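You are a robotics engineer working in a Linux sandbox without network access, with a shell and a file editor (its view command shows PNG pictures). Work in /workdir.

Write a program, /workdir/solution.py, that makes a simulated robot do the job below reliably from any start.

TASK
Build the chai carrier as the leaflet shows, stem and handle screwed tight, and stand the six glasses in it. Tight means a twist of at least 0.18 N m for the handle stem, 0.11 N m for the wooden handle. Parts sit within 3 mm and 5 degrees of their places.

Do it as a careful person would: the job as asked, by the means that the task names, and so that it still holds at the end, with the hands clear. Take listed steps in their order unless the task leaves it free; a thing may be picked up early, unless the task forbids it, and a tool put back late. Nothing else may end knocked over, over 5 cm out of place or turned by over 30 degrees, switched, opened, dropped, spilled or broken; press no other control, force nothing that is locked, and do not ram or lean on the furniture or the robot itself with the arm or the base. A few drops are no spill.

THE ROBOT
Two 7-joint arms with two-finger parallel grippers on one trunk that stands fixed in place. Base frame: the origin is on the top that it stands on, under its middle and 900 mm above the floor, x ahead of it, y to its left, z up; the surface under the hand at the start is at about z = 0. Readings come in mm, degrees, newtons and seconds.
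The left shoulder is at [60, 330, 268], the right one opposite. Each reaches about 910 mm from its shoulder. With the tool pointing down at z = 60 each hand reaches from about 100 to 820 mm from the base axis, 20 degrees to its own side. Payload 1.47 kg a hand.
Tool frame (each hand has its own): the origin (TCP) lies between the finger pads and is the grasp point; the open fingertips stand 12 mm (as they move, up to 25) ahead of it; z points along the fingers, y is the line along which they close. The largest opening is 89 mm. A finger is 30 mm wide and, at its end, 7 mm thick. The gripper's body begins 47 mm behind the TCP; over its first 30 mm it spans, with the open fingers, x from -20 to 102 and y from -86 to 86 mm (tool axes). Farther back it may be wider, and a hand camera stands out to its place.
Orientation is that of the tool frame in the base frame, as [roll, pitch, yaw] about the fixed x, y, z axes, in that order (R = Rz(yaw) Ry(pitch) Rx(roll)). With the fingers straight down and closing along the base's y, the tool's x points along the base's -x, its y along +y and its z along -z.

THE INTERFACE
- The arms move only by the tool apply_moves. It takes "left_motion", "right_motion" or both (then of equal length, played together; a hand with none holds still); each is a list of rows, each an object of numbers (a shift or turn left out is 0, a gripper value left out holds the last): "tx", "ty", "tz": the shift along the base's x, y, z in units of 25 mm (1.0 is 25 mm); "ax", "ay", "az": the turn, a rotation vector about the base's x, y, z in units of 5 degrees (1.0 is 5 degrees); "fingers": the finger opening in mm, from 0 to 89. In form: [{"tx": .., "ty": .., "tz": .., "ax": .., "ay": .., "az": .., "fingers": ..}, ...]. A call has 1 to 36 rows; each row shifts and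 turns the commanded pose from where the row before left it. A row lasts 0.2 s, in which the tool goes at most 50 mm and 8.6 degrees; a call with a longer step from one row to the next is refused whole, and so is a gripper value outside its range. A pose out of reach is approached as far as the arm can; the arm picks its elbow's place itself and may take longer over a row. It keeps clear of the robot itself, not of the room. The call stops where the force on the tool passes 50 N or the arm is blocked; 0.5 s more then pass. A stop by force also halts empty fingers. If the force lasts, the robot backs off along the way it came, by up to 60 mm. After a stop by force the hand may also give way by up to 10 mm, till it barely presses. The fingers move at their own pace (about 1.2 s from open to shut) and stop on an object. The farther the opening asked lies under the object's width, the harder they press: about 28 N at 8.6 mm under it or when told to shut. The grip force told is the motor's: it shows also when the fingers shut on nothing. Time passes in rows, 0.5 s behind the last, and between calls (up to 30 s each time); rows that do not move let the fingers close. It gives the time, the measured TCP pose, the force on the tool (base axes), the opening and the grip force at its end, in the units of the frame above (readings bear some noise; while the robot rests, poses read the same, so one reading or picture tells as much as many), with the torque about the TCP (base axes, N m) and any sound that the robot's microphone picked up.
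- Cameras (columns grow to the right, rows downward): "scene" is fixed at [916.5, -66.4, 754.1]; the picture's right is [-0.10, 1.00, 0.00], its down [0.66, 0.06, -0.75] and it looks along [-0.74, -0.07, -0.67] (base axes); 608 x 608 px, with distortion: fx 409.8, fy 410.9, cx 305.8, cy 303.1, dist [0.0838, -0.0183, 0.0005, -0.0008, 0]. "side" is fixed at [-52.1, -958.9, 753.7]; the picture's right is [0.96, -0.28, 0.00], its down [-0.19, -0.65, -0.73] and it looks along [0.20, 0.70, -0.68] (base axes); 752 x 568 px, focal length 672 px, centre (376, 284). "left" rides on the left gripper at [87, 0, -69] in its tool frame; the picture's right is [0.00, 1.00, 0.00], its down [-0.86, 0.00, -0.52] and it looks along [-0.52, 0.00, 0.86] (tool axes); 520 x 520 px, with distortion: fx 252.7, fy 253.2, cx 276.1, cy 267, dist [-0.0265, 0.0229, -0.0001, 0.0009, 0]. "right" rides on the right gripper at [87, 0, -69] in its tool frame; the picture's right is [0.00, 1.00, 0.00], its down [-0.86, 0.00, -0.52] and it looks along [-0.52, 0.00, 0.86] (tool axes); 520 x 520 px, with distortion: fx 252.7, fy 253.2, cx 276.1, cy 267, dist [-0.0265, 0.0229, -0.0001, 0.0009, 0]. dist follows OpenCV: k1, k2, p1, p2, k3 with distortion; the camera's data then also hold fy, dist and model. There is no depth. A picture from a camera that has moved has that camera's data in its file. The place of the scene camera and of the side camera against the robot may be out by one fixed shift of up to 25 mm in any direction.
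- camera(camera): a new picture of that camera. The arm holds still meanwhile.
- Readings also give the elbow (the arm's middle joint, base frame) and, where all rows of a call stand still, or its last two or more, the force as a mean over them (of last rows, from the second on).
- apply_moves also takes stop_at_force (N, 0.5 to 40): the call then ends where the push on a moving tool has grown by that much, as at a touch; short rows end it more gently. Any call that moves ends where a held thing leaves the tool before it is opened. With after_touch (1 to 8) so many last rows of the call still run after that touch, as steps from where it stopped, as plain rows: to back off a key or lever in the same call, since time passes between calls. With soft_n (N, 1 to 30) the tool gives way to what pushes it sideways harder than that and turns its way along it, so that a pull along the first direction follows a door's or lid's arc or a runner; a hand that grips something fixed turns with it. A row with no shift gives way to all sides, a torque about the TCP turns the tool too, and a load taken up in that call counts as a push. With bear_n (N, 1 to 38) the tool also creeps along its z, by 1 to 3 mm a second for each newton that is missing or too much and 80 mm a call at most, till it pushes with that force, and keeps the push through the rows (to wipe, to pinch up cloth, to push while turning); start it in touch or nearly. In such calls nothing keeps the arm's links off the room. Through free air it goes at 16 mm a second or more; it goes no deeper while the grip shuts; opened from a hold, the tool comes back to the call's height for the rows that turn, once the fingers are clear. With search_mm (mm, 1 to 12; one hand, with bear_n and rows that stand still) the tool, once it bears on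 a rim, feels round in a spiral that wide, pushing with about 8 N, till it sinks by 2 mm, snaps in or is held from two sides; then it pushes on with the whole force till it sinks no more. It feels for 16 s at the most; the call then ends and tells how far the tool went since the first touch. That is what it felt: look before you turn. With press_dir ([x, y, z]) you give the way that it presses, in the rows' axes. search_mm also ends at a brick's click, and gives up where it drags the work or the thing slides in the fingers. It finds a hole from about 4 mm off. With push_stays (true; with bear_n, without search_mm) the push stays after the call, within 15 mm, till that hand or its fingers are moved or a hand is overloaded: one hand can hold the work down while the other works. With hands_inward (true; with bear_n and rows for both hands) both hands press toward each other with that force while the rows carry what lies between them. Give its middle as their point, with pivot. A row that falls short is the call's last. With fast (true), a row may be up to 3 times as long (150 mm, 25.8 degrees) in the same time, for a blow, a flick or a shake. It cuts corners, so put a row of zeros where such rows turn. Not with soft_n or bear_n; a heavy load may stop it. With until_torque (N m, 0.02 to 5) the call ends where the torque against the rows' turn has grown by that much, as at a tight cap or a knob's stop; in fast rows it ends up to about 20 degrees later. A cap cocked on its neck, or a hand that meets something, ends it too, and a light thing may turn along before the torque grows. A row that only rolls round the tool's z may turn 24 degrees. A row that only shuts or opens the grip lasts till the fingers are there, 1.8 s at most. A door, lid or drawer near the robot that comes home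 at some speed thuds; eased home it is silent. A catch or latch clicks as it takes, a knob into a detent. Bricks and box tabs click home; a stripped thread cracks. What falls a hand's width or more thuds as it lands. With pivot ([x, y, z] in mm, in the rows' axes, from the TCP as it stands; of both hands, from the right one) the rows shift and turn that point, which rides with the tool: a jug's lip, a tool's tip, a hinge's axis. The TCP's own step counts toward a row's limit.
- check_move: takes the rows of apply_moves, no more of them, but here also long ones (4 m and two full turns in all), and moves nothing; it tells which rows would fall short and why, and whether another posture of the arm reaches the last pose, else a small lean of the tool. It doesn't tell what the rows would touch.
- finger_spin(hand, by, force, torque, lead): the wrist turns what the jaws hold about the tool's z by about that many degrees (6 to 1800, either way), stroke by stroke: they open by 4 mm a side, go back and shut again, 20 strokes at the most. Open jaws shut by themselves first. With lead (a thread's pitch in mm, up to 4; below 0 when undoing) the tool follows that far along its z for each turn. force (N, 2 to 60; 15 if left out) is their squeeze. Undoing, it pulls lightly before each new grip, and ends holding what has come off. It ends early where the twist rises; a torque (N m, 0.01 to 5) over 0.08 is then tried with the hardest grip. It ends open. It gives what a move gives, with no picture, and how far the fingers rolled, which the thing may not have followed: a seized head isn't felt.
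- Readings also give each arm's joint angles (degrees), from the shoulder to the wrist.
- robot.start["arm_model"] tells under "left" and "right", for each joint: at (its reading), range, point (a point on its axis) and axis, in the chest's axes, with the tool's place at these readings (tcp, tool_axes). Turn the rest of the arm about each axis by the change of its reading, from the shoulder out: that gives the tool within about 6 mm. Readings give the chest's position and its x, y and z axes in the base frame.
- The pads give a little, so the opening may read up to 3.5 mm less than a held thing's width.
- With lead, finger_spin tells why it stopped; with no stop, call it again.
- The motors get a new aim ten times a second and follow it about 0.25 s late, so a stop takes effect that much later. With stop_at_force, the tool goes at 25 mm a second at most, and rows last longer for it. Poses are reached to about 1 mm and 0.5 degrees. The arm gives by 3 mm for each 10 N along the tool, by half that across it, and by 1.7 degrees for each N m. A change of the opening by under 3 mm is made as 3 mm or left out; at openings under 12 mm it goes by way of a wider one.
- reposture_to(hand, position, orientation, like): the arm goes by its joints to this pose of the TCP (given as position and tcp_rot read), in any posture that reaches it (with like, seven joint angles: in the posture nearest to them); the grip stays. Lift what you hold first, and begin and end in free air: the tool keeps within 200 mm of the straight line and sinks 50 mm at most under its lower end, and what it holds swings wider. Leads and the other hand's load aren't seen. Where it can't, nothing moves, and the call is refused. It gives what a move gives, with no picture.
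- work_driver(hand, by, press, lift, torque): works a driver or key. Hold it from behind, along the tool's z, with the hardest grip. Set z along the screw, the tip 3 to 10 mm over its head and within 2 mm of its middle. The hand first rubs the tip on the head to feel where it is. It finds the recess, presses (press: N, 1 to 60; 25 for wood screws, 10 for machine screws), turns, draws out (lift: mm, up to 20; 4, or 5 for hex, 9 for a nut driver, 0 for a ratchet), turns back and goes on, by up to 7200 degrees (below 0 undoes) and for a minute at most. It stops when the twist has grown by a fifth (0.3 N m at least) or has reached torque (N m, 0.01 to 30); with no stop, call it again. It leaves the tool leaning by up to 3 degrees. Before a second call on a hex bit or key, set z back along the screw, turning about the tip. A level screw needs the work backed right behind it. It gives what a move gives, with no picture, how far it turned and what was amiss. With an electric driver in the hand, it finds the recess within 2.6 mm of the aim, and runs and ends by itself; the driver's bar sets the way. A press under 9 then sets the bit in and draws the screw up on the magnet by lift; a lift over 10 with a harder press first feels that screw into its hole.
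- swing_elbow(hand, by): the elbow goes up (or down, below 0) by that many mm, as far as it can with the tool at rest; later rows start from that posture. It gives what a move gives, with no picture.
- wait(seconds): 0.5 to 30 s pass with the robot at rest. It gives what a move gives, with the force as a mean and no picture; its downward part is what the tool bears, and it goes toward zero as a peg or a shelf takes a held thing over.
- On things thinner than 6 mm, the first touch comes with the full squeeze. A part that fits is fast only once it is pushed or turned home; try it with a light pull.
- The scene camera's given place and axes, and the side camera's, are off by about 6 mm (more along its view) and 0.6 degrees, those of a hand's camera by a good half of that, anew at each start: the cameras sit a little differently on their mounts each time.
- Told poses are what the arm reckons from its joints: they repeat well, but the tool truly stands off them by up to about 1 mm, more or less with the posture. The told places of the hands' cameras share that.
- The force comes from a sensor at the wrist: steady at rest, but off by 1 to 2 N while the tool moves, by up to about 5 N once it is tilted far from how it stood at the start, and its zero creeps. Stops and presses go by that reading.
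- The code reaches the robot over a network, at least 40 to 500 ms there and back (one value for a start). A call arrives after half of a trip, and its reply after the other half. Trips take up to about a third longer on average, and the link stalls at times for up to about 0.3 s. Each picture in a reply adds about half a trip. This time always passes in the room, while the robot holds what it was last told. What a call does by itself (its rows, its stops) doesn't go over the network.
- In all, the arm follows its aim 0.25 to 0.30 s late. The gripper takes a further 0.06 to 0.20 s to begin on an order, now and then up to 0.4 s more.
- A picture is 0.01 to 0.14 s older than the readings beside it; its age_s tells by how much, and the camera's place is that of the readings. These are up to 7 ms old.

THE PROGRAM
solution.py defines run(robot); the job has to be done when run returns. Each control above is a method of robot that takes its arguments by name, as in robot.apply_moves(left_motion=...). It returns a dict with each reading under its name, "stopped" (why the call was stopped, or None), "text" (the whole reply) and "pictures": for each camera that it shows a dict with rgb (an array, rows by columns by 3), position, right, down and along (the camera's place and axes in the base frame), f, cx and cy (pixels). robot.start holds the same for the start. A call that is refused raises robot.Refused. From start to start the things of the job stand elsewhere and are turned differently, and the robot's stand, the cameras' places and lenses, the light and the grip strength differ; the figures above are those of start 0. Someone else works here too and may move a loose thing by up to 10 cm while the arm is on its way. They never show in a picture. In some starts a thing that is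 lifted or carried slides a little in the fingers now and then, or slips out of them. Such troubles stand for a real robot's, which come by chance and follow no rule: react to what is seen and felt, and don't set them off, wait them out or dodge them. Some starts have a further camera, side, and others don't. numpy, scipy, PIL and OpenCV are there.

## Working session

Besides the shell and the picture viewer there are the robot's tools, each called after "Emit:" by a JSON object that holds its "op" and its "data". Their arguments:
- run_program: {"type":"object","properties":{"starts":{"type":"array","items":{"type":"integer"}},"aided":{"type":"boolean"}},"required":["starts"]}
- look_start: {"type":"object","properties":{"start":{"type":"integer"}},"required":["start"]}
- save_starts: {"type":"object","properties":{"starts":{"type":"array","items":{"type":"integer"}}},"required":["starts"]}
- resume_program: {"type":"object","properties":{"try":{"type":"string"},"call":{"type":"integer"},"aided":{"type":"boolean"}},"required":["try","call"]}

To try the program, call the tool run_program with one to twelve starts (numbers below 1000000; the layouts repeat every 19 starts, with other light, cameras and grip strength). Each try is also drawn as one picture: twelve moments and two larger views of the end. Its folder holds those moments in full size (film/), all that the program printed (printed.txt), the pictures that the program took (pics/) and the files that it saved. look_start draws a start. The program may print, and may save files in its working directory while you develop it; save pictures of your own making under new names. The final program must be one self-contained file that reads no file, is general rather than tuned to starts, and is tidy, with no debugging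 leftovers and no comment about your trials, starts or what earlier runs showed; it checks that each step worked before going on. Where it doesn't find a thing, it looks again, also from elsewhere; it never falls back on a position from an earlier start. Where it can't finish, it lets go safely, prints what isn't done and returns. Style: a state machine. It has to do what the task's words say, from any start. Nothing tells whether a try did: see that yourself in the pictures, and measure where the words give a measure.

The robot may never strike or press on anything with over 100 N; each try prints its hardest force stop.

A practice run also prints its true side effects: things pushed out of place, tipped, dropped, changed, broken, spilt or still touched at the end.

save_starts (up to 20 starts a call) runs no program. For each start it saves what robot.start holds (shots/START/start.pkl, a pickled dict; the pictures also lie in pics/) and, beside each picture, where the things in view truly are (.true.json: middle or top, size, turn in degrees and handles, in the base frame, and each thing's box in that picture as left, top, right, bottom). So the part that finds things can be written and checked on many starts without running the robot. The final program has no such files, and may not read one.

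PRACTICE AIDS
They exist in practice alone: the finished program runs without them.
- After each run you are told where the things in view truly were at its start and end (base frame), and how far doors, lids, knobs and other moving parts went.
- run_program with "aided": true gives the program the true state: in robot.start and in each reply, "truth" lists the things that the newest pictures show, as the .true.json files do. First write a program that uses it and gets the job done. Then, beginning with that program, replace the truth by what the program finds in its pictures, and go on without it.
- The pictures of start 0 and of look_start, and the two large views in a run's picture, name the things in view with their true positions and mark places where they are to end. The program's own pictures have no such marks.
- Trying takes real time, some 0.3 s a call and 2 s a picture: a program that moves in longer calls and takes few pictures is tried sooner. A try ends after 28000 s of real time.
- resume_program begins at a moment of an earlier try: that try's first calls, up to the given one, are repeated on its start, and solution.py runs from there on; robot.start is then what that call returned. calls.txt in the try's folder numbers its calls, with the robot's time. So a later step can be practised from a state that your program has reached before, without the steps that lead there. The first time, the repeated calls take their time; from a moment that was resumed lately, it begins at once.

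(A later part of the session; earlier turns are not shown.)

```bash
cd /workdir && ls && wc -l src/*.py dev/*.py && cat build.sh
```

```text
build.sh
dev
pics
runs
shots
solution.py
src
start0
tools_truth.py
    65 src/a_head.py
   142 src/b_things.py
    92 src/c_body.py
   251 src/d_arm.py
   200 src/e_view.py
   150 src/f_plan.py
   195 src/g_eyes.py
   193 src/h_hands.py
   209 src/i_job.py
    54 dev/base.py
    53 dev/body.py
    17 dev/cam.py
    15 dev/e1.py
    25 dev/e10.py
    13 dev/e11.py
    35 dev/e12.py
    36 dev/e13.py
    31 dev/e14.py
    29 dev/e2.py
    27 dev/e3.py
    15 dev/e4.py
    33 dev/e5.py
    28 dev/e6.py
    29 dev/e7.py
     5 dev/e8.py
    12 dev/e9.py
    13 dev/f2.py
    15 dev/f3.py
    43 dev/feas.py
    60 dev/fit0.py
    44 dev/kin.py
    27 dev/layouts.py
    30 dev/meas.py
     9 dev/meas2.py
    30 dev/off.py
   210 dev/old_job.py
    26 dev/ov.py
     8 dev/sheet.py
    12 dev/v1.py
    36 dev/v2.py
    12 dev/v3.py
    30 dev/v4.py
    13 dev/v5.py
    18 dev/v6.py
    25 dev/v7.py
    74 dev/x_log.py
    12 dev/x_res.py
    11 dev/x_time.py
    52 dev/x_truth.py
  2764 total
#!/bin/bash
# build.sh [extra dev files]: concatenates the parts into solution.py
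cd /workdir; cat src/*.py "$@" > solution.py; python -m pyflakes solution.py 2>/dev/null; wc -l solution.py
```

```bash
cd /workdir && cat src/a_head.py src/b_things.py src/c_body.py src/d_arm.py
```

```text
"""Builds the chai carrier: pillars, rack, stem, six glasses, wooden handle.

Lengths are in mm, angles in degrees, poses are 4 x 4 matrices in the base frame.
"""
from collections import namedtuple

import cv2
import numpy as np
from scipy.ndimage import gaussian_filter, map_coordinates
from scipy.sparse.csgraph import dijkstra
from scipy.spatial.transform import Rotation

UP = np.array([0., 0., 1.])


class Trouble(Exception):
    """A step did not work out; the state machine looks again and goes on."""


class Refusal(Trouble):
    """A move could not be begun."""


# ---------------------------------------------------------------- poses

def shift(x=0., y=0., z=0.):
    pose = np.eye(4)
    pose[:3, 3] = x, y, z
    return pose


def turn(x=0., y=0., z=0.):
    """The pose of a rotation vector."""
    pose = np.eye(4)
    pose[:3, :3] = Rotation.from_rotvec([x, y, z], degrees=True).as_matrix()
    return pose


def tool(yaw, lean=0.):
    """Fingers down; a positive lean raises the camera's side of the hand."""
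    return turn(z=yaw) @ turn(y=lean + 180)


def inverse(pose):
    return np.linalg.inv(pose)


def apply(pose, points):
    """Maps points by one pose, or by each pose of a stack."""
    return points @ np.swapaxes(pose[..., :3, :3], -1, -2) + pose[..., None, :3, 3]


def heading(vector):
    return np.degrees(np.arctan2(vector[1], vector[0]))


def norm(vectors):
    return np.linalg.norm(vectors, axis=-1)


def circle(count):
    angles = np.arange(count) * 2 * np.pi / count
    return np.c_[np.cos(angles), np.sin(angles), np.zeros(count)]


# ---------------------------------------------------------------- the things

# A shape is a list of pieces round its z axis, measured from its foot:
# (low, high, radius below, radius above, half length, half width, material).
SHAPES = {
    'base': [(0, 16, 0, 0, 130, 84, 'teak'), (16, 78, 4, 4, 0, 0, 'brass')],
    'rack': [(0, 6, 0, 0, 130, 84, 'pine')],
    'pillar': [(10, 50, 7, 7, 0, 0, 'brass'), (50, 60, 4, 4, 0, 0, 'brass'), (0, 10, 4, 4, 0, 0, 'brass')],
    'stem': [(0, 4, 13.5, 13.5, 0, 0, 'brass'), (4, 58, 8.5, 8.5, 0, 0, 'brass'), (58, 78, 12, 12, 0, 0, 'brass'),
             (78, 90, 3.5, 3.5, 0, 0, 'brass')],
    'handle': [(14, 32, 0, 0, 40, 10, 'teak'), (0, 14, 12, 12, 0, 0, 'brass')],
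    'glass': [(0, 85, 20, 29, 0, 0, 'glass')],
    'rest': [(0, 20, 0, 0, 50, 98, None)],
    'board': [(0, 16, 0, 0, 32, 25, None)],
    'column': [(0, 14, 63, 63, 0, 0, None), (14, 270, 46, 46, 0, 0, None)],
    'mast': [(0, 70, 46, 46, 0, 0, None), (70, 112, 0, 0, 62, 26, None), (112, 800, 22, 22, 0, 0, None)],
}
CORNERS = np.array([(x, y, 16.) for x in (-118, 118) for y in (-72, 72)])
PADS = np.array([(x, y, 16.) for x in (0, -78, 78) for y in (-44, 44)])
# Where the feet of the parts belong on the base, in the leaflet's order.
SEATS = {'pillar': CORNERS - 10 * UP, 'rack': [56 * UP], 'stem': [62 * UP], 'glass': PADS, 'handle': [140 * UP]}
TWISTS = {'stem': .18, 'handle': .11}  # N m that count as tight
BOARD = 16  # the top of the board that the pillars and the handle come on
LYING = {'pillar': (7, 30, 0), 'stem': (12.8, 45, 1.2), 'glass': (24.4, 42.5, -6)}  # height and place of the middle, dip


def lying(kind, place, direction):
    """The pose of a round thing that lies with its middle over the place, its axis this way and its x axis upward."""
    height, middle, dip = LYING[kind]
    return shift(place[0], place[1], height) @ turn(z=direction + 180) @ turn(y=-90 - dip) @ shift(z=-middle)


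def rims(piece, count=24):
    """Points round the lower and the upper edge of a piece."""
    low, high, below, above, length, width, _ = piece
    ring = circle(count)
    box = np.clip(1.5 * ring, -1, 1) * (length, width, 0)
    return np.r_[box + below * ring + low * UP, box + above * ring + high * UP]


class Thing:
    def __init__(self, kind, pose):
        self.kind, self.pose, self.pieces = kind, pose, SHAPES[kind]
        self.points = np.concatenate([rims(piece) for piece in self.pieces])
        self.seat = None  # its pose on the base, once it is built in
        self.turned, self.tight = 0., False  # for the parts that are screwed on

    @property
    def place(self):
        return self.pose[:3, 3]

    @property
    def middle(self):
        return self.place + self.pose[:3, 2] * self.points[:, 2].max() / 2

    @property
    def upright(self):
        return self.pose[2, 2] > .9

    def distance(self, points):
        """How far each point lies outside the thing."""
        x, y, z = np.moveaxis((points - self.place) @ self.pose[:3, :3], -1, 0)
        nearest = np.inf
        for low, high, below, above, length, width, _ in self.pieces:
            flat = box_distance(abs(x) - length, abs(y) - width) - np.interp(z, (low, high), (below, above))
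            nearest = np.minimum(nearest, box_distance(flat, np.maximum(low - z, z - high)))
        return nearest


def box_distance(a, b):
    return np.hypot(np.maximum(a, 0), np.maximum(b, 0)) + np.minimum(np.maximum(a, b), 0)


class World:
    """What is known of the table: the things on it, and how far out it is free."""

    AMPLE = 50

    def __init__(self):
        self.things = []
        self.edge = 400.

    def all(self, kind):
        return [thing for thing in self.things if thing.kind == kind]

    def one(self, kind):
        found = self.all(kind)
        if not found:
            raise Trouble(f'the {kind} was not found')
        return found[0]

    def loose(self, *kinds):
        return [thing for thing in self.things if thing.kind in kinds and thing.seat is None]

    def built(self, kind):
        return [thing for thing in self.all(kind) if thing.seat is not None]

    def open_seats(self, kind):
        """The poses on the base where a part of this kind is still wanted."""
        return [shift(*place) for place in SEATS[kind]
                if all(norm(place - thing.seat[:3, 3]) > 20 for thing in self.built(kind))]

    def due(self):
        """The kind of part that the leaflet asks for next, if any."""
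        for kind in SEATS:
            if self.open_seats(kind) or kind in TWISTS and not self.one(kind).tight:
                return kind
        return None

    def carrier(self):
        return [thing for thing in self.things if thing.kind == 'base' or thing.seat is not None]

    def top(self):
        """The plate of the carrier that shows from above."""
        return next((thing for thing in self.carrier() if thing.kind == 'rack'), self.one('base'))

    def move(self, thing, pose):
        thing.pose = pose
        if thing.kind == 'base':
            for part in self.things:
                if part.seat is not None:
                    part.pose = pose @ part.seat

    def room(self, centres, radii, ignore=()):
        """The least gap between each set of balls and the things."""
        gaps = np.full(centres.shape[:-1], 2. * self.AMPLE)
        low = centres[..., 2] - radii < 200 + self.AMPLE
        points, nearest = centres[low], gaps[low]
        for thing in self.things:
            if thing not in ignore:
                near = norm(points - thing.place) < norm(thing.points).max() + 2 * self.AMPLE
                nearest[near] = np.minimum(nearest[near], thing.distance(points[near]))
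        gaps[low] = nearest
        return np.minimum((gaps - radii).min(-1), self.AMPLE)

    def margin(self, centres, radii):
        """The least gap to the part of the table behind the parts, where the leaflet and other things stand."""
        x, z = centres[..., 0], centres[..., 2]
        gaps = np.minimum(box_distance(self.edge + 45 - x, z - 290), box_distance(self.edge + 20 - x, z - 45))
        return np.minimum((gaps - radii).min(-1), self.AMPLE)


# ---------------------------------------------------------------- the robot's body

def fingertip(opening):
    """How far the fingertips stand ahead of the TCP."""
    return np.sqrt(55 ** 2 - (opening / 2 - 9) ** 2) - 30


def hand_balls(opening):
    """Balls (x, y, z, radius) that fill the gripper, in the tool frame."""
    tip, half = fingertip(opening), opening / 2
    balls = [(0, y, -67, 23) for y in (-31, 0, 31)] + [(0, y, -105, 33) for y in (-18, 18)]
    balls += [(0, 0, -140, 42), (0, 0, -180, 42), (0, 42, -172, 14), (-42, 0, -96, 19), (58, 0, -105, 14),
              (90, 0, -78, 23)]
    for side in (-1, 1):
        balls += [(0, side * (half + 15), tip - 50, 16), (0, side * (half + 30), tip - 70, 18)]
        balls += [(x * (15.5 - r), side * (half + r), tip - back, r)
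                  for back, r in ((4, 4), (17, 4.5), (31, 5.5)) for x in (-1, 0, 1)]
    return np.array(balls, float)


class Chain:
    """Kinematics and bulk of one arm, for stacks of postures."""

    def __init__(self, model, chest):
        self.rest = np.array(model['at'], float)
        self.low, self.high = np.array(model['range'], float).T
        self.points = np.array(model['point'], float) + chest
        self.axes = np.array(model['axis'], float) / norm(model['axis'])[:, None]
        self.tcp = shift(*(np.array(model['tcp']) + chest))
        self.tcp[:3, :3] = Rotation.from_matrix(np.transpose(model['tool_axes'])).as_matrix()
        self.shoulder, self.side = self.points[0], np.sign(self.axes[0, 2])
        self.twists = np.zeros((7, 4, 4))
        self.twists[:, :3, :3] = [np.cross(np.eye(3), axis) for axis in self.axes]
        self.twists[:, :3, 3] = np.cross(self.points, self.axes)
        _, across2, upper, across4, fore, across6, along = self.axes * self.side
        shoulder, elbow, wrist, flange = self.points[[1, 3, 5, 6]]
        balls = [(0, shoulder - 15 * across2, 52), (0, shoulder - 15 * across2 - 60 * UP, 50),
                 (1, shoulder + 68 * across2, 47), (1, shoulder + 68 * across2 + 80 * upper, 45),
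                 (1, shoulder + 30 * across2 + 130 * upper, 45), (1, shoulder + 175 * upper, 46),
                 (2, shoulder + 235 * upper, 46), (2, elbow + 30 * across4, 47), (3, elbow - 55 * across4, 45),
                 (3, wrist - 275 * fore - 25 * across4, 45), (3, wrist - 210 * fore, 44),
                 (4, wrist - 150 * fore, 42), (4, wrist - 95 * fore - 35 * across6, 38),
                 (4, wrist - 50 * fore - 55 * across6, 34), (4, wrist - 55 * across6, 35),
                 (5, wrist, 42), (5, flange - 100 * along, 43), (5, flange - 60 * along, 42)]
        self.links, self.centres, self.radii = (np.array(column) for column in zip(*balls))

    def frames(self, postures):
        angles = np.radians(postures - self.rest)[..., None, None]
        frames = np.eye(4) + np.sin(angles) * self.twists + (1 - np.cos(angles)) * (self.twists @ self.twists)
        for joint in range(1, 7):
            frames[:, joint] = frames[:, joint - 1] @ frames[:, joint]
        return frames

    def poses(self, postures):
        return self.frames(postures)[:, 6] @ self.tcp

    def balls(self, postures):
        return apply(self.frames(postures)[:, self.links], self.centres[:, None])[:, :, 0]

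    def solve(self, poses, postures, rounds=30):
        """The postures next to the given ones that reach the poses, and which of them do."""
        for _ in range(rounds):
            frames = self.frames(postures)
            now = frames[:, 6] @ self.tcp
            spin = Rotation.from_matrix(poses[:, :3, :3] @ now[:, :3, :3].swapaxes(1, 2)).as_rotvec()
            miss = np.c_[(poses - now)[:, :3, 3] / 300, spin]
            axes = (frames[..., :3, :3] @ self.axes[..., None])[..., 0]
            levers = now[:, None, :3, 3] - apply(frames, self.points[:, None])[:, :, 0]
            gain = np.concatenate([np.cross(axes, levers) / 300, axes], 2)
            step = gain @ np.linalg.solve(gain.swapaxes(1, 2) @ gain + 1e-3 * np.eye(6), miss[..., None])
            step = np.degrees(step[..., 0])
            postures = postures + step / np.maximum(1, abs(step).max(1, keepdims=True) / 25)
            postures[:, 6] = (postures[:, 6] + 180) % 360 - 180
            postures[:, :6] = np.clip(postures[:, :6], self.low[:6] + 4, self.high[:6] - 4)
        return postures, (norm(miss) < .002) & (abs(postures[:, 6]) < self.high[6] - 5)

    def seeds(self, poses):
        """First guesses for each pose: the elbow up or swung out, the wrist plain or turned."""
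        shapes = [(0, 0, 0, 120, 0, 60, 0), (35, 0, -45, 130, -30, 60, 0), (-35, 0, 45, 130, 30, 60, 0),
                  (0, -10, 0, 150, 70, 70, 0), (0, -10, 0, 150, -70, 70, 0)]
        seeds = np.tile(np.array(shapes, float), (len(poses), 1, 1))
        wrists = poses[:, :3, 3] - 247 * poses[:, :3, 2] - self.shoulder
        seeds[..., 0] += self.side * heading(wrists.T)[:, None]
        return seeds

    def strain(self, postures):
        """The cost of a posture: twisted, near a joint's end, or near a singularity."""
        room = np.minimum(postures - self.low, self.high - postures)
        return (abs(postures) @ [.02, 0, .1, 0, .08, 0, .01] + np.maximum(0, 16 - room).sum(1)
                + np.maximum(0, 22 - postures[:, 5]) + np.maximum(0, 45 - postures[:, 3]))


# ---------------------------------------------------------------- moving an arm

Station = namedtuple('Station', 'cost pose hover posture')
Station.__doc__ = 'A tool pose that is reached straight down from a hover pose, held in this posture.'


class Arm(Chain):
    PARK = np.array([-88., -30, 0, 125, 0, 85, 0])
    BODY_GAP = 14  # kept to the robot itself
    TRAVEL_GAPS = 25, 10, 22  # kept between stations, in the order of clearance()

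    def __init__(self, robot, name, readings, world):
        super().__init__(robot.start['arm_model'][name], np.array(robot.start['chest position']))
        self.robot, self.name, self.readings, self.world = robot, name, readings, world
        self.aim = self.pose  # the commanded pose, which is steadier than the measured one
        self.load = self.grip = None
        self.hold = np.eye(4)  # the load's pose in the tool frame
        self.mount = np.eye(4)  # how the camera sits against its told place
        self.other = None
        self.random = np.random.default_rng(0)
        self.trunk = [Thing('mast', shift())]
        self.trunk += [Thing('column', shift(self.shoulder[0], side * self.shoulder[1])) for side in (-1, 1)]

    def read(self, name):
        return np.array(self.readings[f'{self.name}_{name}'], float)

    @property
    def pose(self):
        pose = shift(*self.read('position'))
        pose[:3, :3] = Rotation.from_euler('xyz', self.read('tcp_rot'), degrees=True).as_matrix()
        return pose

    @property
    def posture(self):
        return self.read('joint angles')

    @property
    def opening(self):
        return float(self.read('gripper_width'))

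    @property
    def torque(self):
        return self.read('torque')

    @property
    def push(self):
        """The upward force on the tool."""
        return self.read('wrist_force')[2]

    def holds(self):
        """Whether the fingers are still on the load."""
        return abs(self.opening - self.grip.width) < 5

    # Planning

    def bulk(self, opening, load=None, hold=None):
        """The balls of the hand and of what it holds."""
        balls = hand_balls(opening)
        if load is None:
            return balls
        return np.r_[balls, np.c_[apply(hold, load.points), np.zeros(len(load.points))]]

    def clearance(self, postures, bulk, ignore):
        """For each posture the gaps to the things and the table, to the far clutter, and to the robot itself."""
        own, moving = self.balls(postures), self.links >= 4
        centres = np.concatenate([own[:, moving], apply(self.poses(postures), bulk[:, :3])], 1)
        radii = np.r_[self.radii[moving], bulk[:, 3]]
        room = np.minimum(self.world.room(centres, radii, ignore), (centres[..., 2] - radii).min(1))
        slack = np.where(radii > 0, radii, -self.BODY_GAP)  # a load may come nearer than the arm may
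        body = np.min([(part.distance(centres) - slack).min(1) for part in self.trunk], 0)
        inner, outer = self.links <= 1, self.links >= 2
        body = np.minimum(body, ball_gap(centres, radii, own[:, inner], self.radii[inner]))
        fore, hand = (self.links == 3) | (self.links == 4), len(radii) - len(bulk)
        far = np.r_[np.zeros(hand, bool), bulk[:, 2] > -145]
        body = np.minimum(body, ball_gap(centres[:, far], radii[far], own[:, fore], self.radii[fore]))
        partner = self.other.posture[None]
        partner_hand = hand_balls(self.other.opening)[:13]
        others = np.concatenate([self.other.balls(partner), apply(self.other.poses(partner), partner_hand[:, :3])], 1)
        body = np.minimum(body, ball_gap(
            np.concatenate([centres, own[:, outer]], 1), np.r_[radii, self.radii[outer]],
            others, np.r_[self.other.radii, partner_hand[:, 3]] + 18))
        return np.c_[room, self.world.margin(centres, radii), body]

    def stations(self, poses, costs, bulk, ignore, height):
        """The stations for those poses that can be reached from the hover height, cheapest first."""
        poses, shares = np.array(poses), np.array([0, .06, .15, .27, .4, .6, .8, 1])
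        lines = np.repeat(poses[:, None], len(shares), 1)
        lines[..., 2, 3] += np.maximum(height - poses[:, 2, 3:], 0) * shares
        hand = bulk[bulk[:, 3] > 0]
        centres, radii = apply(lines, hand[:, :3]), 1.15 * hand[:, 3]
        room = self.world.room(centres, radii, ignore).min(1)
        margin = self.world.margin(centres, radii).min(1)
        costs = costs + 120 / (2 + np.maximum(room, 0)) + .5 * np.maximum(0, 20 - margin) + 2 * np.maximum(0, -margin)
        index = np.flatnonzero((room > 1) & (margin > -25) & ((centres[:, 0, :, 2] - radii).min(1) > .5))
        if not len(index):
            return []
        seeds = self.seeds(poses[index])
        index = np.repeat(index, seeds.shape[1])
        postures, extra = seeds.reshape(-1, 7), np.zeros(len(index))
        for level in (0, 2, 4, 5, 6, 7):
            before = postures
            postures, good = self.solve(lines[index, level], before, 6 if level else 30)
            if level:
                good &= abs(postures - before).max(1) < 30
            index, postures, extra = index[good], postures[good], extra[good]
            if not len(index):
                return []
            _, margin, body = self.clearance(postures, bulk, ignore).T
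            wrist = self.world.room(self.balls(postures), self.radii, ignore)
            extra = np.maximum(extra, self.strain(postures) + np.maximum(0, 30 - body))
            good = (body > self.BODY_GAP) & (wrist > 10) & (margin > -25)
            index, postures, extra = index[good], postures[good], extra[good]
            if not len(index):
                return []
        total = costs[index] + extra + .01 * abs(postures - self.posture).sum(1)
        best = {}
        for row in np.argsort(total):
            best.setdefault(index[row], Station(total[row], poses[index[row]], lines[index[row], -1], postures[row]))
        return list(best.values())

    def route(self, goal, detour):
        """Postures that lead to the goal by straight, clear joint moves."""
        bulk, ignore = self.bulk(self.opening, self.load, self.hold), [self.load]
        ends = np.array([self.posture, goal])
        least = np.minimum(self.TRAVEL_GAPS, self.clearance(ends, bulk, ignore).min(0) - 2)

        def clear(postures):
            return (self.clearance(postures, bulk, ignore) > least).all(1)

        mix = self.random.dirichlet((.6, .6, .5), 250) @ np.r_[ends, [(20, -25, 0, 100, 0, 100, 0)]]
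        nodes = mix + self.random.normal(size=mix.shape) * self.random.random((250, 1)) * (25, 15, 15, 20, 25, 25, 50)
        nodes = np.clip(nodes, self.low + 8, self.high - 8)
        nodes = np.r_[ends, nodes[clear(nodes)]]
        lengths = 15 + norm((nodes[:, None] - nodes) * (1, 1, 1, 1, .6, .6, .25))
        lengths[:2, :2] *= not detour
        passed = set()
        for _ in range(400):
            lead = dijkstra(lengths, indices=1, return_predecessors=True)[1]
            path = [0]
            while lead[path[-1]] >= 0:
                path.append(lead[path[-1]])
            if len(path) == 1:
                break
            for a, b in zip(path, path[1:]):
                if (a, b) not in passed and not clear(np.linspace(nodes[a], nodes[b], int(lengths[a, b] / 2))).all():
                    lengths[a, b] = lengths[b, a] = 0
                    break
                passed.add((a, b))
            else:
                return nodes[path]
        raise Refusal(f'no free way for the {self.name} arm')

    def roll_room(self, sense):
        """How far the tool can roll from here: clockwise from above, or against it for a negative sense."""
        posture, bulk = self.posture[None], self.bulk(44)
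        for angle in range(0, 360, 15):
            after, good = self.solve((self.aim @ turn(z=sense * (angle + 15)))[None], posture, 4)
            room, _, body = self.clearance(after, bulk, self.world.carrier())[0]
            if not good[0] or abs(after - posture).max() > 30 or min(room, body) < 10:
                return angle
            posture = after
        return 360

    # Acting

    def call(self, control, **arguments):
        """Calls a control of the robot; returns why it stopped early, if it did."""
        try:
            reply = getattr(self.robot, control)(**arguments)
        except self.robot.Refused as refusal:
            raise Refusal(f'{control} was refused: {refusal}')
        self.readings.update(reply)
        return reply['stopped']

    def travel(self, goal, pose=None):
        """Goes through free air to a posture, by another way if the robot refuses one."""
        if abs(goal - self.posture).max() < 1 and pose is None:
            return
        for refusals in range(5):
            path = self.route(goal, detour=refusals > 0)
            steps = np.concatenate([np.linspace(a, b, 2 + int(abs(b - a)[:6].max() / 70))[1:]
                                    for a, b in zip(path, path[1:])])
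            poses = self.poses(steps)
            if pose is not None:
                poses[-1] = pose
            try:
                for posture, aim in zip(steps, poses):
                    self.reposture(posture, aim)
                return
            except Refusal:
                continue
        raise Refusal(f'the robot refuses every way for the {self.name} arm')

    def reposture(self, posture, pose):
        angles = Rotation.from_matrix(pose[:3, :3]).as_euler('xyz', degrees=True)
        stopped = self.call('reposture_to', hand=self.name, position=pose[:3, 3].tolist(),
                            orientation=angles.tolist(), like=posture.tolist())
        self.aim = self.pose if stopped else pose
        if stopped:
            raise Trouble(stopped)

    def rows(self, steps, pace, twist):
        """Rows through the steps, which are poses or finger openings, at so many mm and degrees a row."""
        rows, last = [], self.aim
        for step in steps:
            if np.isscalar(step):
                rows.append({'fingers': float(step)})
                continue
            spin = Rotation.from_matrix(step[:3, :3] @ last[:3, :3].T).as_rotvec(degrees=True)
            way = (step - last)[:3, 3]
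            count = 1 + int(max(norm(way) / pace, norm(spin) / twist) - .01)
            values = np.r_[way / 25, spin / 5] / count
            rows += [dict(zip(('tx', 'ty', 'tz', 'ax', 'ay', 'az'), values.tolist()))] * count
            last = step
        return rows, last

    def reaches(self, pose):
        reply = self.robot.check_move(**{f'{self.name}_motion': self.rows([pose], 30, 8)[0]})
        return 'fall short' not in reply['text']

    def glide(self, *steps, pace=30, twist=8, **options):
        """Moves the tool along straight lines; returns why it stopped early, if it did."""
        rows, goal = self.rows(steps, pace, twist)
        for first in range(0, len(rows), 36):
            stopped = self.call('apply_moves', **{f'{self.name}_motion': rows[first:first + 36]}, **options)
            if stopped:
                break
        astray = norm((self.pose - goal)[:3, 3]) > 6
        self.aim = self.pose if stopped or options or astray else goal
        return stopped or ('the arm fell short' if astray else None)

    def move(self, *steps, **options):
        stopped = self.glide(*steps, **options)
        if stopped:
            raise Trouble(stopped)

    def raised(self, height):
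        """The commanded pose, brought to a height."""
        return shift(z=height - self.aim[2, 3]) @ self.aim


def rolled(pose, angle, lead=0.):
    """Poses that roll a tool clockwise from above, sinking by the lead for each full turn."""
    return [pose @ turn(z=part) @ shift(z=lead * part / 360) for part in np.linspace(0, angle, 4)[1:]]


def ball_gap(centres, radii, others, other_radii):
    squares = (centres ** 2).sum(-1)[:, :, None] + (others ** 2).sum(-1)[:, None] - 2 * centres @ others.swapaxes(1, 2)
    return (np.sqrt(np.maximum(squares, 0)) - radii[:, None] - other_radii).min((1, 2))
```

```bash
cd /workdir && cat src/e_view.py src/f_plan.py
```

```text
# ---------------------------------------------------------------- pictures

Sighting = namedtuple('Sighting', 'pose score seen')
Sighting.__doc__ = "A fitted pose, the contrast along the thing's outline there (0 to 1), and the share of it in view."


def ramp(values, none, full):
    return np.clip((values - none) / (full - none), 0, 1)


def materials(rgb):
    """How much each pixel looks like each material, judged by its hue against that of the table."""
    smooth = gaussian_filter(rgb.astype(float), (.7, .7, 0))
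    red, green, blue = np.moveaxis(np.log(smooth + 4), -1, 0)
    warmth, tint = red - blue, green - (red + blue) / 2
    lit = (smooth.mean(2) > 50) & (smooth.max(2) < 235)
    lit[int(.8 * len(lit)):] = False
    table = lit & (abs(warmth - .2) < .35)
    for _ in range(3):
        white = np.median(warmth[table]), np.median(tint[table])
        table = lit & (abs(warmth - white[0]) < .15)
    warmth, tint = warmth - white[0], tint - white[1]
    brass = ramp(tint, .11, .24) * ramp(warmth, .25, .5)
    tint = tint - .14 * warmth
    return {'brass': brass,
            'teak': ramp(tint, -.025, -.1) * ramp(warmth, -.05, .1),
            'pine': ramp(warmth, .12, .48) * ramp(tint, -.09, -.04),
            'glass': ramp(tint, -.01, .06) * ramp(tint, .17, .12) * (1 - brass) * ramp(smooth.mean(2), 15, 30)}


def pick_out(image, pixels):
    return map_coordinates(image, (pixels[..., 1], pixels[..., 0]), order=1)


class View:
    """A picture from a hand's camera, with the parts of it that the hand and its load leave open."""

    def __init__(self, picture, arm):
        self.arm, self.evidence = arm, materials(picture['rgb'])
        self.colours = gaussian_filter(np.moveaxis(picture['rgb'], -1, 0).astype(float), (0, .6, .6))
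        self.told = shift(*picture['position'])
        self.told[:3, :3] = Rotation.from_matrix(np.c_[picture['right'], picture['down'], picture['along']]).as_matrix()
        self.focus = np.array([picture['f'], picture.get('fy', picture['f'])])
        self.centre = np.array([picture['cx'], picture['cy']])
        self.lens = picture.get('dist', np.zeros(5))
        self.frame = np.zeros(picture['rgb'].shape[:2], np.uint8)
        self.frame[4:int(.83 * len(self.frame)), 4:-4] = 1
        self.open = self.frame.copy()
        fingers = hand_balls(arm.opening)[11:]
        for finger in np.split(fingers, 2):
            skin = finger[:, None, :3] + (finger[:, None, 3:] + 2) * np.r_[np.eye(3), -np.eye(3)]
            self.paint(cv2.convexHull(self.project(apply(arm.pose, skin.reshape(-1, 3))).astype(np.int32)), 0)
        if arm.load:
            held = Thing(arm.load.kind, arm.pose @ arm.hold)
            free = self.open.copy()
            for points, _, hollow in self.contours(held):
                self.paint(self.project(apply(held.pose, points)), hollow)
            self.open &= free
        self.open = cv2.erode(self.open, np.ones((9, 9), np.uint8))

    @property
    def pose(self):
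        return self.told @ self.arm.mount

    def paint(self, polygon, value):
        cv2.fillPoly(self.open, [np.round(polygon).astype(np.int32)], int(value))

    def project(self, points):
        local = apply(inverse(self.pose), points)
        flat = np.clip(local[..., :2] / np.maximum(local[..., 2:], 5), -3, 3)
        k1, k2, p1, p2, k3 = self.lens
        square = np.minimum((flat ** 2).sum(-1, keepdims=True), 2.5)
        bent = flat * (1 + square * (k1 + square * (k2 + square * k3)) + 2 * flat @ [[p2], [p1]]) + square * (p2, p1)
        return bent * self.focus + self.centre

    def contours(self, thing):
        """The closed outlines of a thing from here, in its own frame: (points, material, whether it is a hole)."""
        eye = apply(inverse(thing.pose), self.pose[None, :3, 3])[0]
        if thing.kind in ('base', 'rack'):
            return plate_contours(thing, eye)
        contours = []
        for piece in thing.pieces:
            points = rims(piece)
            if thing.kind != 'pillar' or piece[0] > 0 or not thing.upright or thing.place[2] > 10:
                pixels = self.project(apply(thing.pose, points))
                order = cv2.convexHull(pixels.astype(np.float32), returnPoints=False).ravel()
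                order = np.r_[order, order[0]]
                way = np.r_[0, np.cumsum(norm(np.diff(pixels[order], axis=0)))]
                marks = np.linspace(0, way[-1], int(np.clip(way[-1] / 2, 12, 100)), endpoint=False)
                contours.append((np.transpose([np.interp(marks, way, axis) for axis in points[order].T]), piece[6], False))
        return contours

    def edges(self, thing, reach, held=False):
        """Along the open part of the outline: points, pixels, outward normals, evidence profiles; and its share."""
        steps = np.arange(-reach - 3, reach + 3.1, .5)
        contours = self.contours(thing)
        outlines = [self.project(apply(thing.pose, points)) for points, _, _ in contours]
        parts, total = [], 0
        for (points, material, hollow), pixels in zip(contours, outlines):
            normals = outward(pixels) * (-1 if hollow else 1)
            keep = np.ones(len(points), bool)
            if thing.kind not in ('base', 'rack'):
                for other in outlines:
                    if other is not pixels:
                        keep &= ((pixels[:, None] - other) * outward(other)).sum(-1).max(1) > .5
            total += keep.sum()
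            keep &= pick_out(self.frame if held else self.open, pixels) > 0
            profiles = pick_out(self.evidence[material], (pixels[:, None] + steps[:, None] * normals[:, None])[keep])
            parts.append((points[keep], pixels[keep], normals[keep], profiles))
        points, pixels, normals, profiles = (np.concatenate(column) for column in zip(*parts))
        return points, pixels, normals, profiles, len(points) / max(total, 1)

    def sharpen(self, pixels, normals):
        """Moves points that lie near an edge onto the steepest change of colour."""
        steps = np.arange(-2.25, 2.3, .5)
        profiles = np.array([pick_out(plane, pixels[:, None] + steps[:, None] * normals[:, None])
                             for plane in self.colours])
        change = (profiles[..., -2:] - profiles[..., :2]).sum(-1, keepdims=True)
        slopes = (np.diff(profiles) * change).sum(0)
        weights = np.maximum(slopes - .5 * slopes.max(1, keepdims=True), 1e-9)
        return pixels + (weights @ (steps[1:] - .25) / weights.sum(1))[:, None] * normals


def outward(pixels):
    """The outward normals of a closed outline."""
    along = np.roll(pixels, -1, 0) - np.roll(pixels, 1, 0)
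    normals = along[:, ::-1] * (1, -1) / np.maximum(norm(along), 1e-6)[:, None]
    return normals * np.sign((normals * (pixels - pixels.mean(0))).sum())


def plate_contours(plate, eye):
    """The edge of a plate, and the base's pads or the rack's holes. A wall that faces the eye ends at its foot."""
    _, top, _, _, length, width, material = plate.pieces[0]

    def wall(points, normals):
        return points + top * UP * (((eye - points) * normals).sum(1, keepdims=True) < 0)

    sides = []
    for normal, half, span in zip(circle(4), (length, width) * 2, (width, length) * 2):
        marks = np.linspace(6 - span, span - 6, span // 3)[:, None]
        sides.append(wall(half * normal + marks * np.cross(UP, normal), normal))
    ring = circle(36)
    rounds = [pad + 24 * ring if plate.kind == 'base' else wall(pad * (1, 1, 0) + 27 * ring, -ring) for pad in PADS]
    return [(np.concatenate(sides), material, False)] + [(points, material, True) for points in rounds]


def steepest(profiles, reach):
    """Where each profile falls most, and by how much."""
    places = np.arange(-reach, reach + .1, .5)
    sums = np.cumsum(np.pad(profiles, ((0, 0), (1, 0))), 1)
    count = len(places)
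    falls = (sums[:, 6:6 + count] - sums[:, :count] - sums[:, 13:] + sums[:, 7:7 + count]) / 6
    best = (falls - .1 * abs(places) / (reach + 1)).argmax(1)
    peak = falls[np.arange(len(best)), best]
    weights = np.maximum(falls - .6 * peak[:, None], 1e-9) * (abs(places - places[best, None]) < 2.5)
    return (weights * places).sum(1) / weights.sum(1), peak


def fit(thing, views, reaches=(6, 3, 2), spread=(20, 20, 0, 0, 0, 20), frame=None, mount=False):
    """Moves a pose of the thing till its outline meets the edges in the views.

    The reaches say how many pixels away an edge is sought, round by round. The spread gives the expected shifts and
    turns, about the thing's middle or, for a held thing, the tool's frame. With mount, the camera's seat on the hand
    is fitted as well.
    """
    held, arm = frame is not None, views[0].arm
    frame = frame if held else shift(*thing.middle)
    spread = np.r_[spread, mount * np.array([4, 4, 4, .6, .6, .6])]
    free, own, trial = spread > 0, inverse(frame) @ thing.pose, Thing(thing.kind, thing.pose)

    def misses(shares):
        values = np.zeros(12)
        values[free] = shares * spread[free]
        trial.pose = frame @ shift(*values[:3]) @ turn(*values[3:6]) @ own
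        if mount:
            arm.mount = shift(*values[6:9]) @ turn(*values[9:])
        return np.concatenate([((view.project(apply(trial.pose, points)) - marks) * normals).sum(1)
                               for view, points, marks, normals in targets] + [[]])

    shares = np.zeros(free.sum())
    for reach in reaches:
        targets, weights = [], []
        for view in views:
            points, pixels, normals, profiles, _ = view.edges(trial, reach, held)
            offsets, falls = steepest(profiles, reach)
            marks = pixels + offsets[:, None] * normals
            targets.append((view, points, view.sharpen(marks, normals) if reach < 3 else marks, normals))
            weights.append(ramp(falls, .12, .6))
        weights = np.concatenate(weights)
        for _ in range(3):
            now = misses(shares)
            gain = np.transpose([(misses(shares + 1e-3 * step) - now) / 1e-3 for step in np.eye(len(shares))])
            trust = weights / (1 + (now / (.4 * reach)) ** 2)
            shares -= np.linalg.solve((gain.T * trust) @ gain + np.eye(len(shares)), gain.T @ (trust * now) + shares)
        misses(shares)
    profiles, shown = zip(*[view.edges(trial, 0, held)[3:] for view in views])
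    falls = steepest(np.concatenate(profiles), 0)[1]
    return Sighting(trial.pose, falls.sum() / max(len(falls), 15), max(shown))


# ---------------------------------------------------------------- choosing grips and places

# For each kind: height of the grip on its axis, width there, opening to come with, TCP height to carry at.
Handling = namedtuple('Handling', 'height width opening hover')
HANDLING = {
    'base': Handling(70, 8, 30, 200),
    'rack': Handling(14, 42, 60, 170),
    'pillar': Handling(49, 14, 28, 180),
    'stem': Handling(72, 24, 42, 200),
    'handle': Handling(31, 24, 44, 230),
    'glass': Handling(77, 58, 69, 235),
}
Grip = namedtuple('Grip', 'cost pose width opening')
Grip.__doc__ = "The tool's pose in the frame of the thing that it holds."
Plan = namedtuple('Plan', 'cost arm grip picks')


def spins(kind):
    """The turns about its own axis that leave a thing looking the same."""
    return [turn(z=angle) for angle in range(0, 360, 180 if kind in ('rack', 'handle') else 15)]


def grips(thing, leans):
    """The ways to hold the thing as it stands or lies now, cheapest first."""
    height, width, opening, _ = HANDLING[thing.kind]
    if thing.kind == 'rack':
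        height = max(height, fingertip(width) + 2 - thing.place[2])
        webs = [Grip(0, shift(0, 0, height) @ tool(0), width, opening)]
        webs += [Grip(25, shift(x, 0, height) @ tool(0), width, opening) for x in (-78, 78)]
        return webs + [Grip(35, shift(x, y, height) @ tool(90), width - 10, opening - 10)
                       for x in (-39, 39) for y in (-44, 44)]
    if thing.upright:
        return [Grip(abs(lean), shift(z=height) @ tool(0, lean), width, opening) for lean in leans]
    # A thing that lies is taken aslant near its top to be stood up, or anyhow to be laid down elsewhere.
    choices = [(height - 4, width, lean, .5 * max(0, abs(lean) - 45))
               for lean in (-45, -30, -60, 60, 75, -75, 90, -90, 110, -110, -125)]
    if thing.kind == 'stem':
        choices += [(31, 17, lean, abs(abs(lean) - 90)) for lean in (90, -90, 72, -72, 110, -110)]
    found = []
    for height, width, lean, cost in choices:
        sin, cos = np.sin(np.radians(abs(lean))), np.cos(np.radians(lean))
        back = max(0, fingertip(width) + (15.5 * abs(cos) + 2.5 - LYING[thing.kind][0]) / sin)
        found.append(Grip(cost, shift(z=height - 14 * cos) @ tool(0, lean) @ shift(z=-back), width, width + 14))
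    return sorted(found, key=lambda grip: grip.cost)


class Planner:
    def __init__(self, world, arms):
        self.world, self.arms = world, arms

    def picks(self, arm, thing, grip):
        turns = spins(thing.kind) if thing.upright else [np.eye(4), turn(z=180)]
        poses = [thing.pose @ spin @ grip.pose for spin in turns]
        poses = [pose for pose in poses if pose[2, 2] < -.4]
        ignore = [thing] + {'rack': self.world.all('rest'), 'handle': self.world.built('stem')}.get(thing.kind, [])
        bulk = arm.bulk(grip.opening, thing, inverse(grip.pose))
        return arm.stations(poses, 0, bulk, ignore, HANDLING[thing.kind].hover) if poses else []

    def places(self, arm, thing, grip, targets):
        """Stations that put the thing, held so, at one of the (cost, pose) targets."""
        poses = [pose @ grip.pose for _, pose in targets]
        bulk = arm.bulk(grip.opening, thing, inverse(grip.pose))
        costs = np.array([cost for cost, _ in targets])
        return arm.stations(poses, costs, bulk, [thing], HANDLING[thing.kind].hover)

    def plan(self, thing, targets, leans=(0, 15, -15, 30, -30, 45)):
        """The cheapest arm and grip that take the thing from where it is to a target, if any does."""
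        best = None
        for grip in grips(thing, leans):
            if best and best.cost < grip.cost + 30:
                break
            for arm in self.arms:
                picks = self.picks(arm, thing, grip)
                places = picks and self.places(arm, thing, grip, targets)
                if places and (not best or grip.cost + picks[0].cost + places[0].cost < best.cost):
                    best = Plan(grip.cost + picks[0].cost + places[0].cost, arm, grip, picks)
        return best

    def spots(self, thing, avoid=(), count=8):
        """Free (cost, place) spots on the table, well apart, the handiest for both arms first."""
        x, y = np.meshgrid(np.arange(110, self.world.edge - 30, 15), np.arange(-450, 451, 15))
        grid = np.c_[x.ravel(), y.ravel(), np.full(x.size, 12.)]
        others = [other for other in self.world.things if other is not thing] + self.arms[0].trunk + list(avoid)
        gaps = np.min([other.distance(grid + other.place[2] * UP) for other in others], 0)
        gaps -= {'glass': 29, 'stem': 25}.get(thing.kind, 40)
        costs = 800 / np.clip(gaps, 1, 70) + 30 * (norm(grid - thing.place) < 60)
        for arm in self.arms:
            reach = norm((grid - arm.shoulder)[:, :2])
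            costs += .5 * np.maximum(0, 240 - reach) + .15 * np.maximum(0, reach - 540)
        found = []
        for index in np.argsort(costs):
            if gaps[index] > 20 and len(found) < count and all(norm(grid[index] - place) > 60 for _, place in found):
                found.append((costs[index], grid[index] * (1, 1, 0)))
        return found

    def standing_spots(self, thing, avoid=(), extra=0):
        return [(cost + extra, shift(*place) @ turn(z=angle))
                for cost, place in self.spots(thing, avoid) for angle in range(0, 360, 30)]

    def relay(self, thing, avoid):
        """A plan and its targets to move a thing: upright if one grip does that, else lying so that the next does."""
        targets = self.standing_spots(thing, avoid)
        plan = thing.kind != 'pillar' and self.plan(thing, targets)
        if thing.upright or plan and plan.cost < 110:
            return plan, targets
        grip = grips(thing, ())[0]
        laid = [(cost, lying(thing.kind, place, direction) @ turn(z=180))
                for cost, place in self.spots(thing, avoid) for direction in range(0, 360, 30)]
        laid = [(station.cost, station.pose @ inverse(grip.pose) @ spin) for arm in self.arms
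                for station in self.places(arm, thing, grip, laid)[:15] for spin in (np.eye(4), turn(z=180))]
        relay = laid and self.plan(thing, laid)
        return (relay, laid) if relay else (plan, targets)

    def site(self):
        """Where the base should stand for the build, and the loose things that are in its way there."""
        base, right = self.world.one('base'), self.arms[0]
        steps = np.arange(-240, 241, 12)
        moves = np.array(np.meshgrid(steps, steps, np.arange(-90, 91, 10))).reshape(3, -1).T

        def poses(moves):
            stack = np.tile(base.pose, (len(moves), 1, 1))
            stack[:, :3, :3] = Rotation.from_euler('z', moves[:, 2:], degrees=True).as_matrix() @ base.pose[:3, :3]
            stack[:, :2, 3] += moves[:, :2]
            return stack

        stack = poses(moves)
        corners, centres = apply(stack, CORNERS)[..., :2], stack[:, :2, 3]
        reaches = np.array([norm(corners - arm.shoulder[:2]) for arm in self.arms])
        good = (reaches.min((0, 2)) > 122) & (norm(corners - right.shoulder[:2]).max(1) < 600)
        good &= (norm(corners).min(1) > 105) & (norm(centres) > 190) & (centres[:, 0] < self.world.edge - 85)
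        good &= (corners[..., 0].min(1) > 40) & (corners[..., 0].max(1) < self.world.edge)
        costs = norm(moves * (1, 1, 2)) + 60 * moves.any(1) + 3 * np.maximum(0, 150 - reaches.min((0, 2)))
        moves, costs = moves[good], costs[good]
        loose = self.world.loose('glass', 'stem')
        fixed = self.world.loose('rack', 'rest', 'board') + right.trunk
        blocked = np.zeros((len(loose + fixed), len(moves)), bool)
        for row, thing in enumerate(loose + fixed):
            points = apply(thing.pose, thing.points)
            points = np.c_[points[:, :2], np.full(len(points), 8.)][points[:, 2] < 40]
            margin = min(12, base.distance(points).min() - .5)
            for share in (.2, .4, .6, .8, 1):
                local = abs(apply(inverse(poses(moves * share)), points))
                blocked[row] |= box_distance(local[..., 0] - 130, local[..., 1] - 84).min(1) < margin
        costs = costs + 150 * blocked[:len(loose)].sum(0) + 1e6 * blocked[len(loose):].any(0)
        if not len(costs) or costs.min() > 1e6:
            return base.pose, []
        best = costs.argmin()
        return poses(moves[best:best + 1])[0], [thing for thing, hit in zip(loose, blocked[:, best]) if hit]
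```

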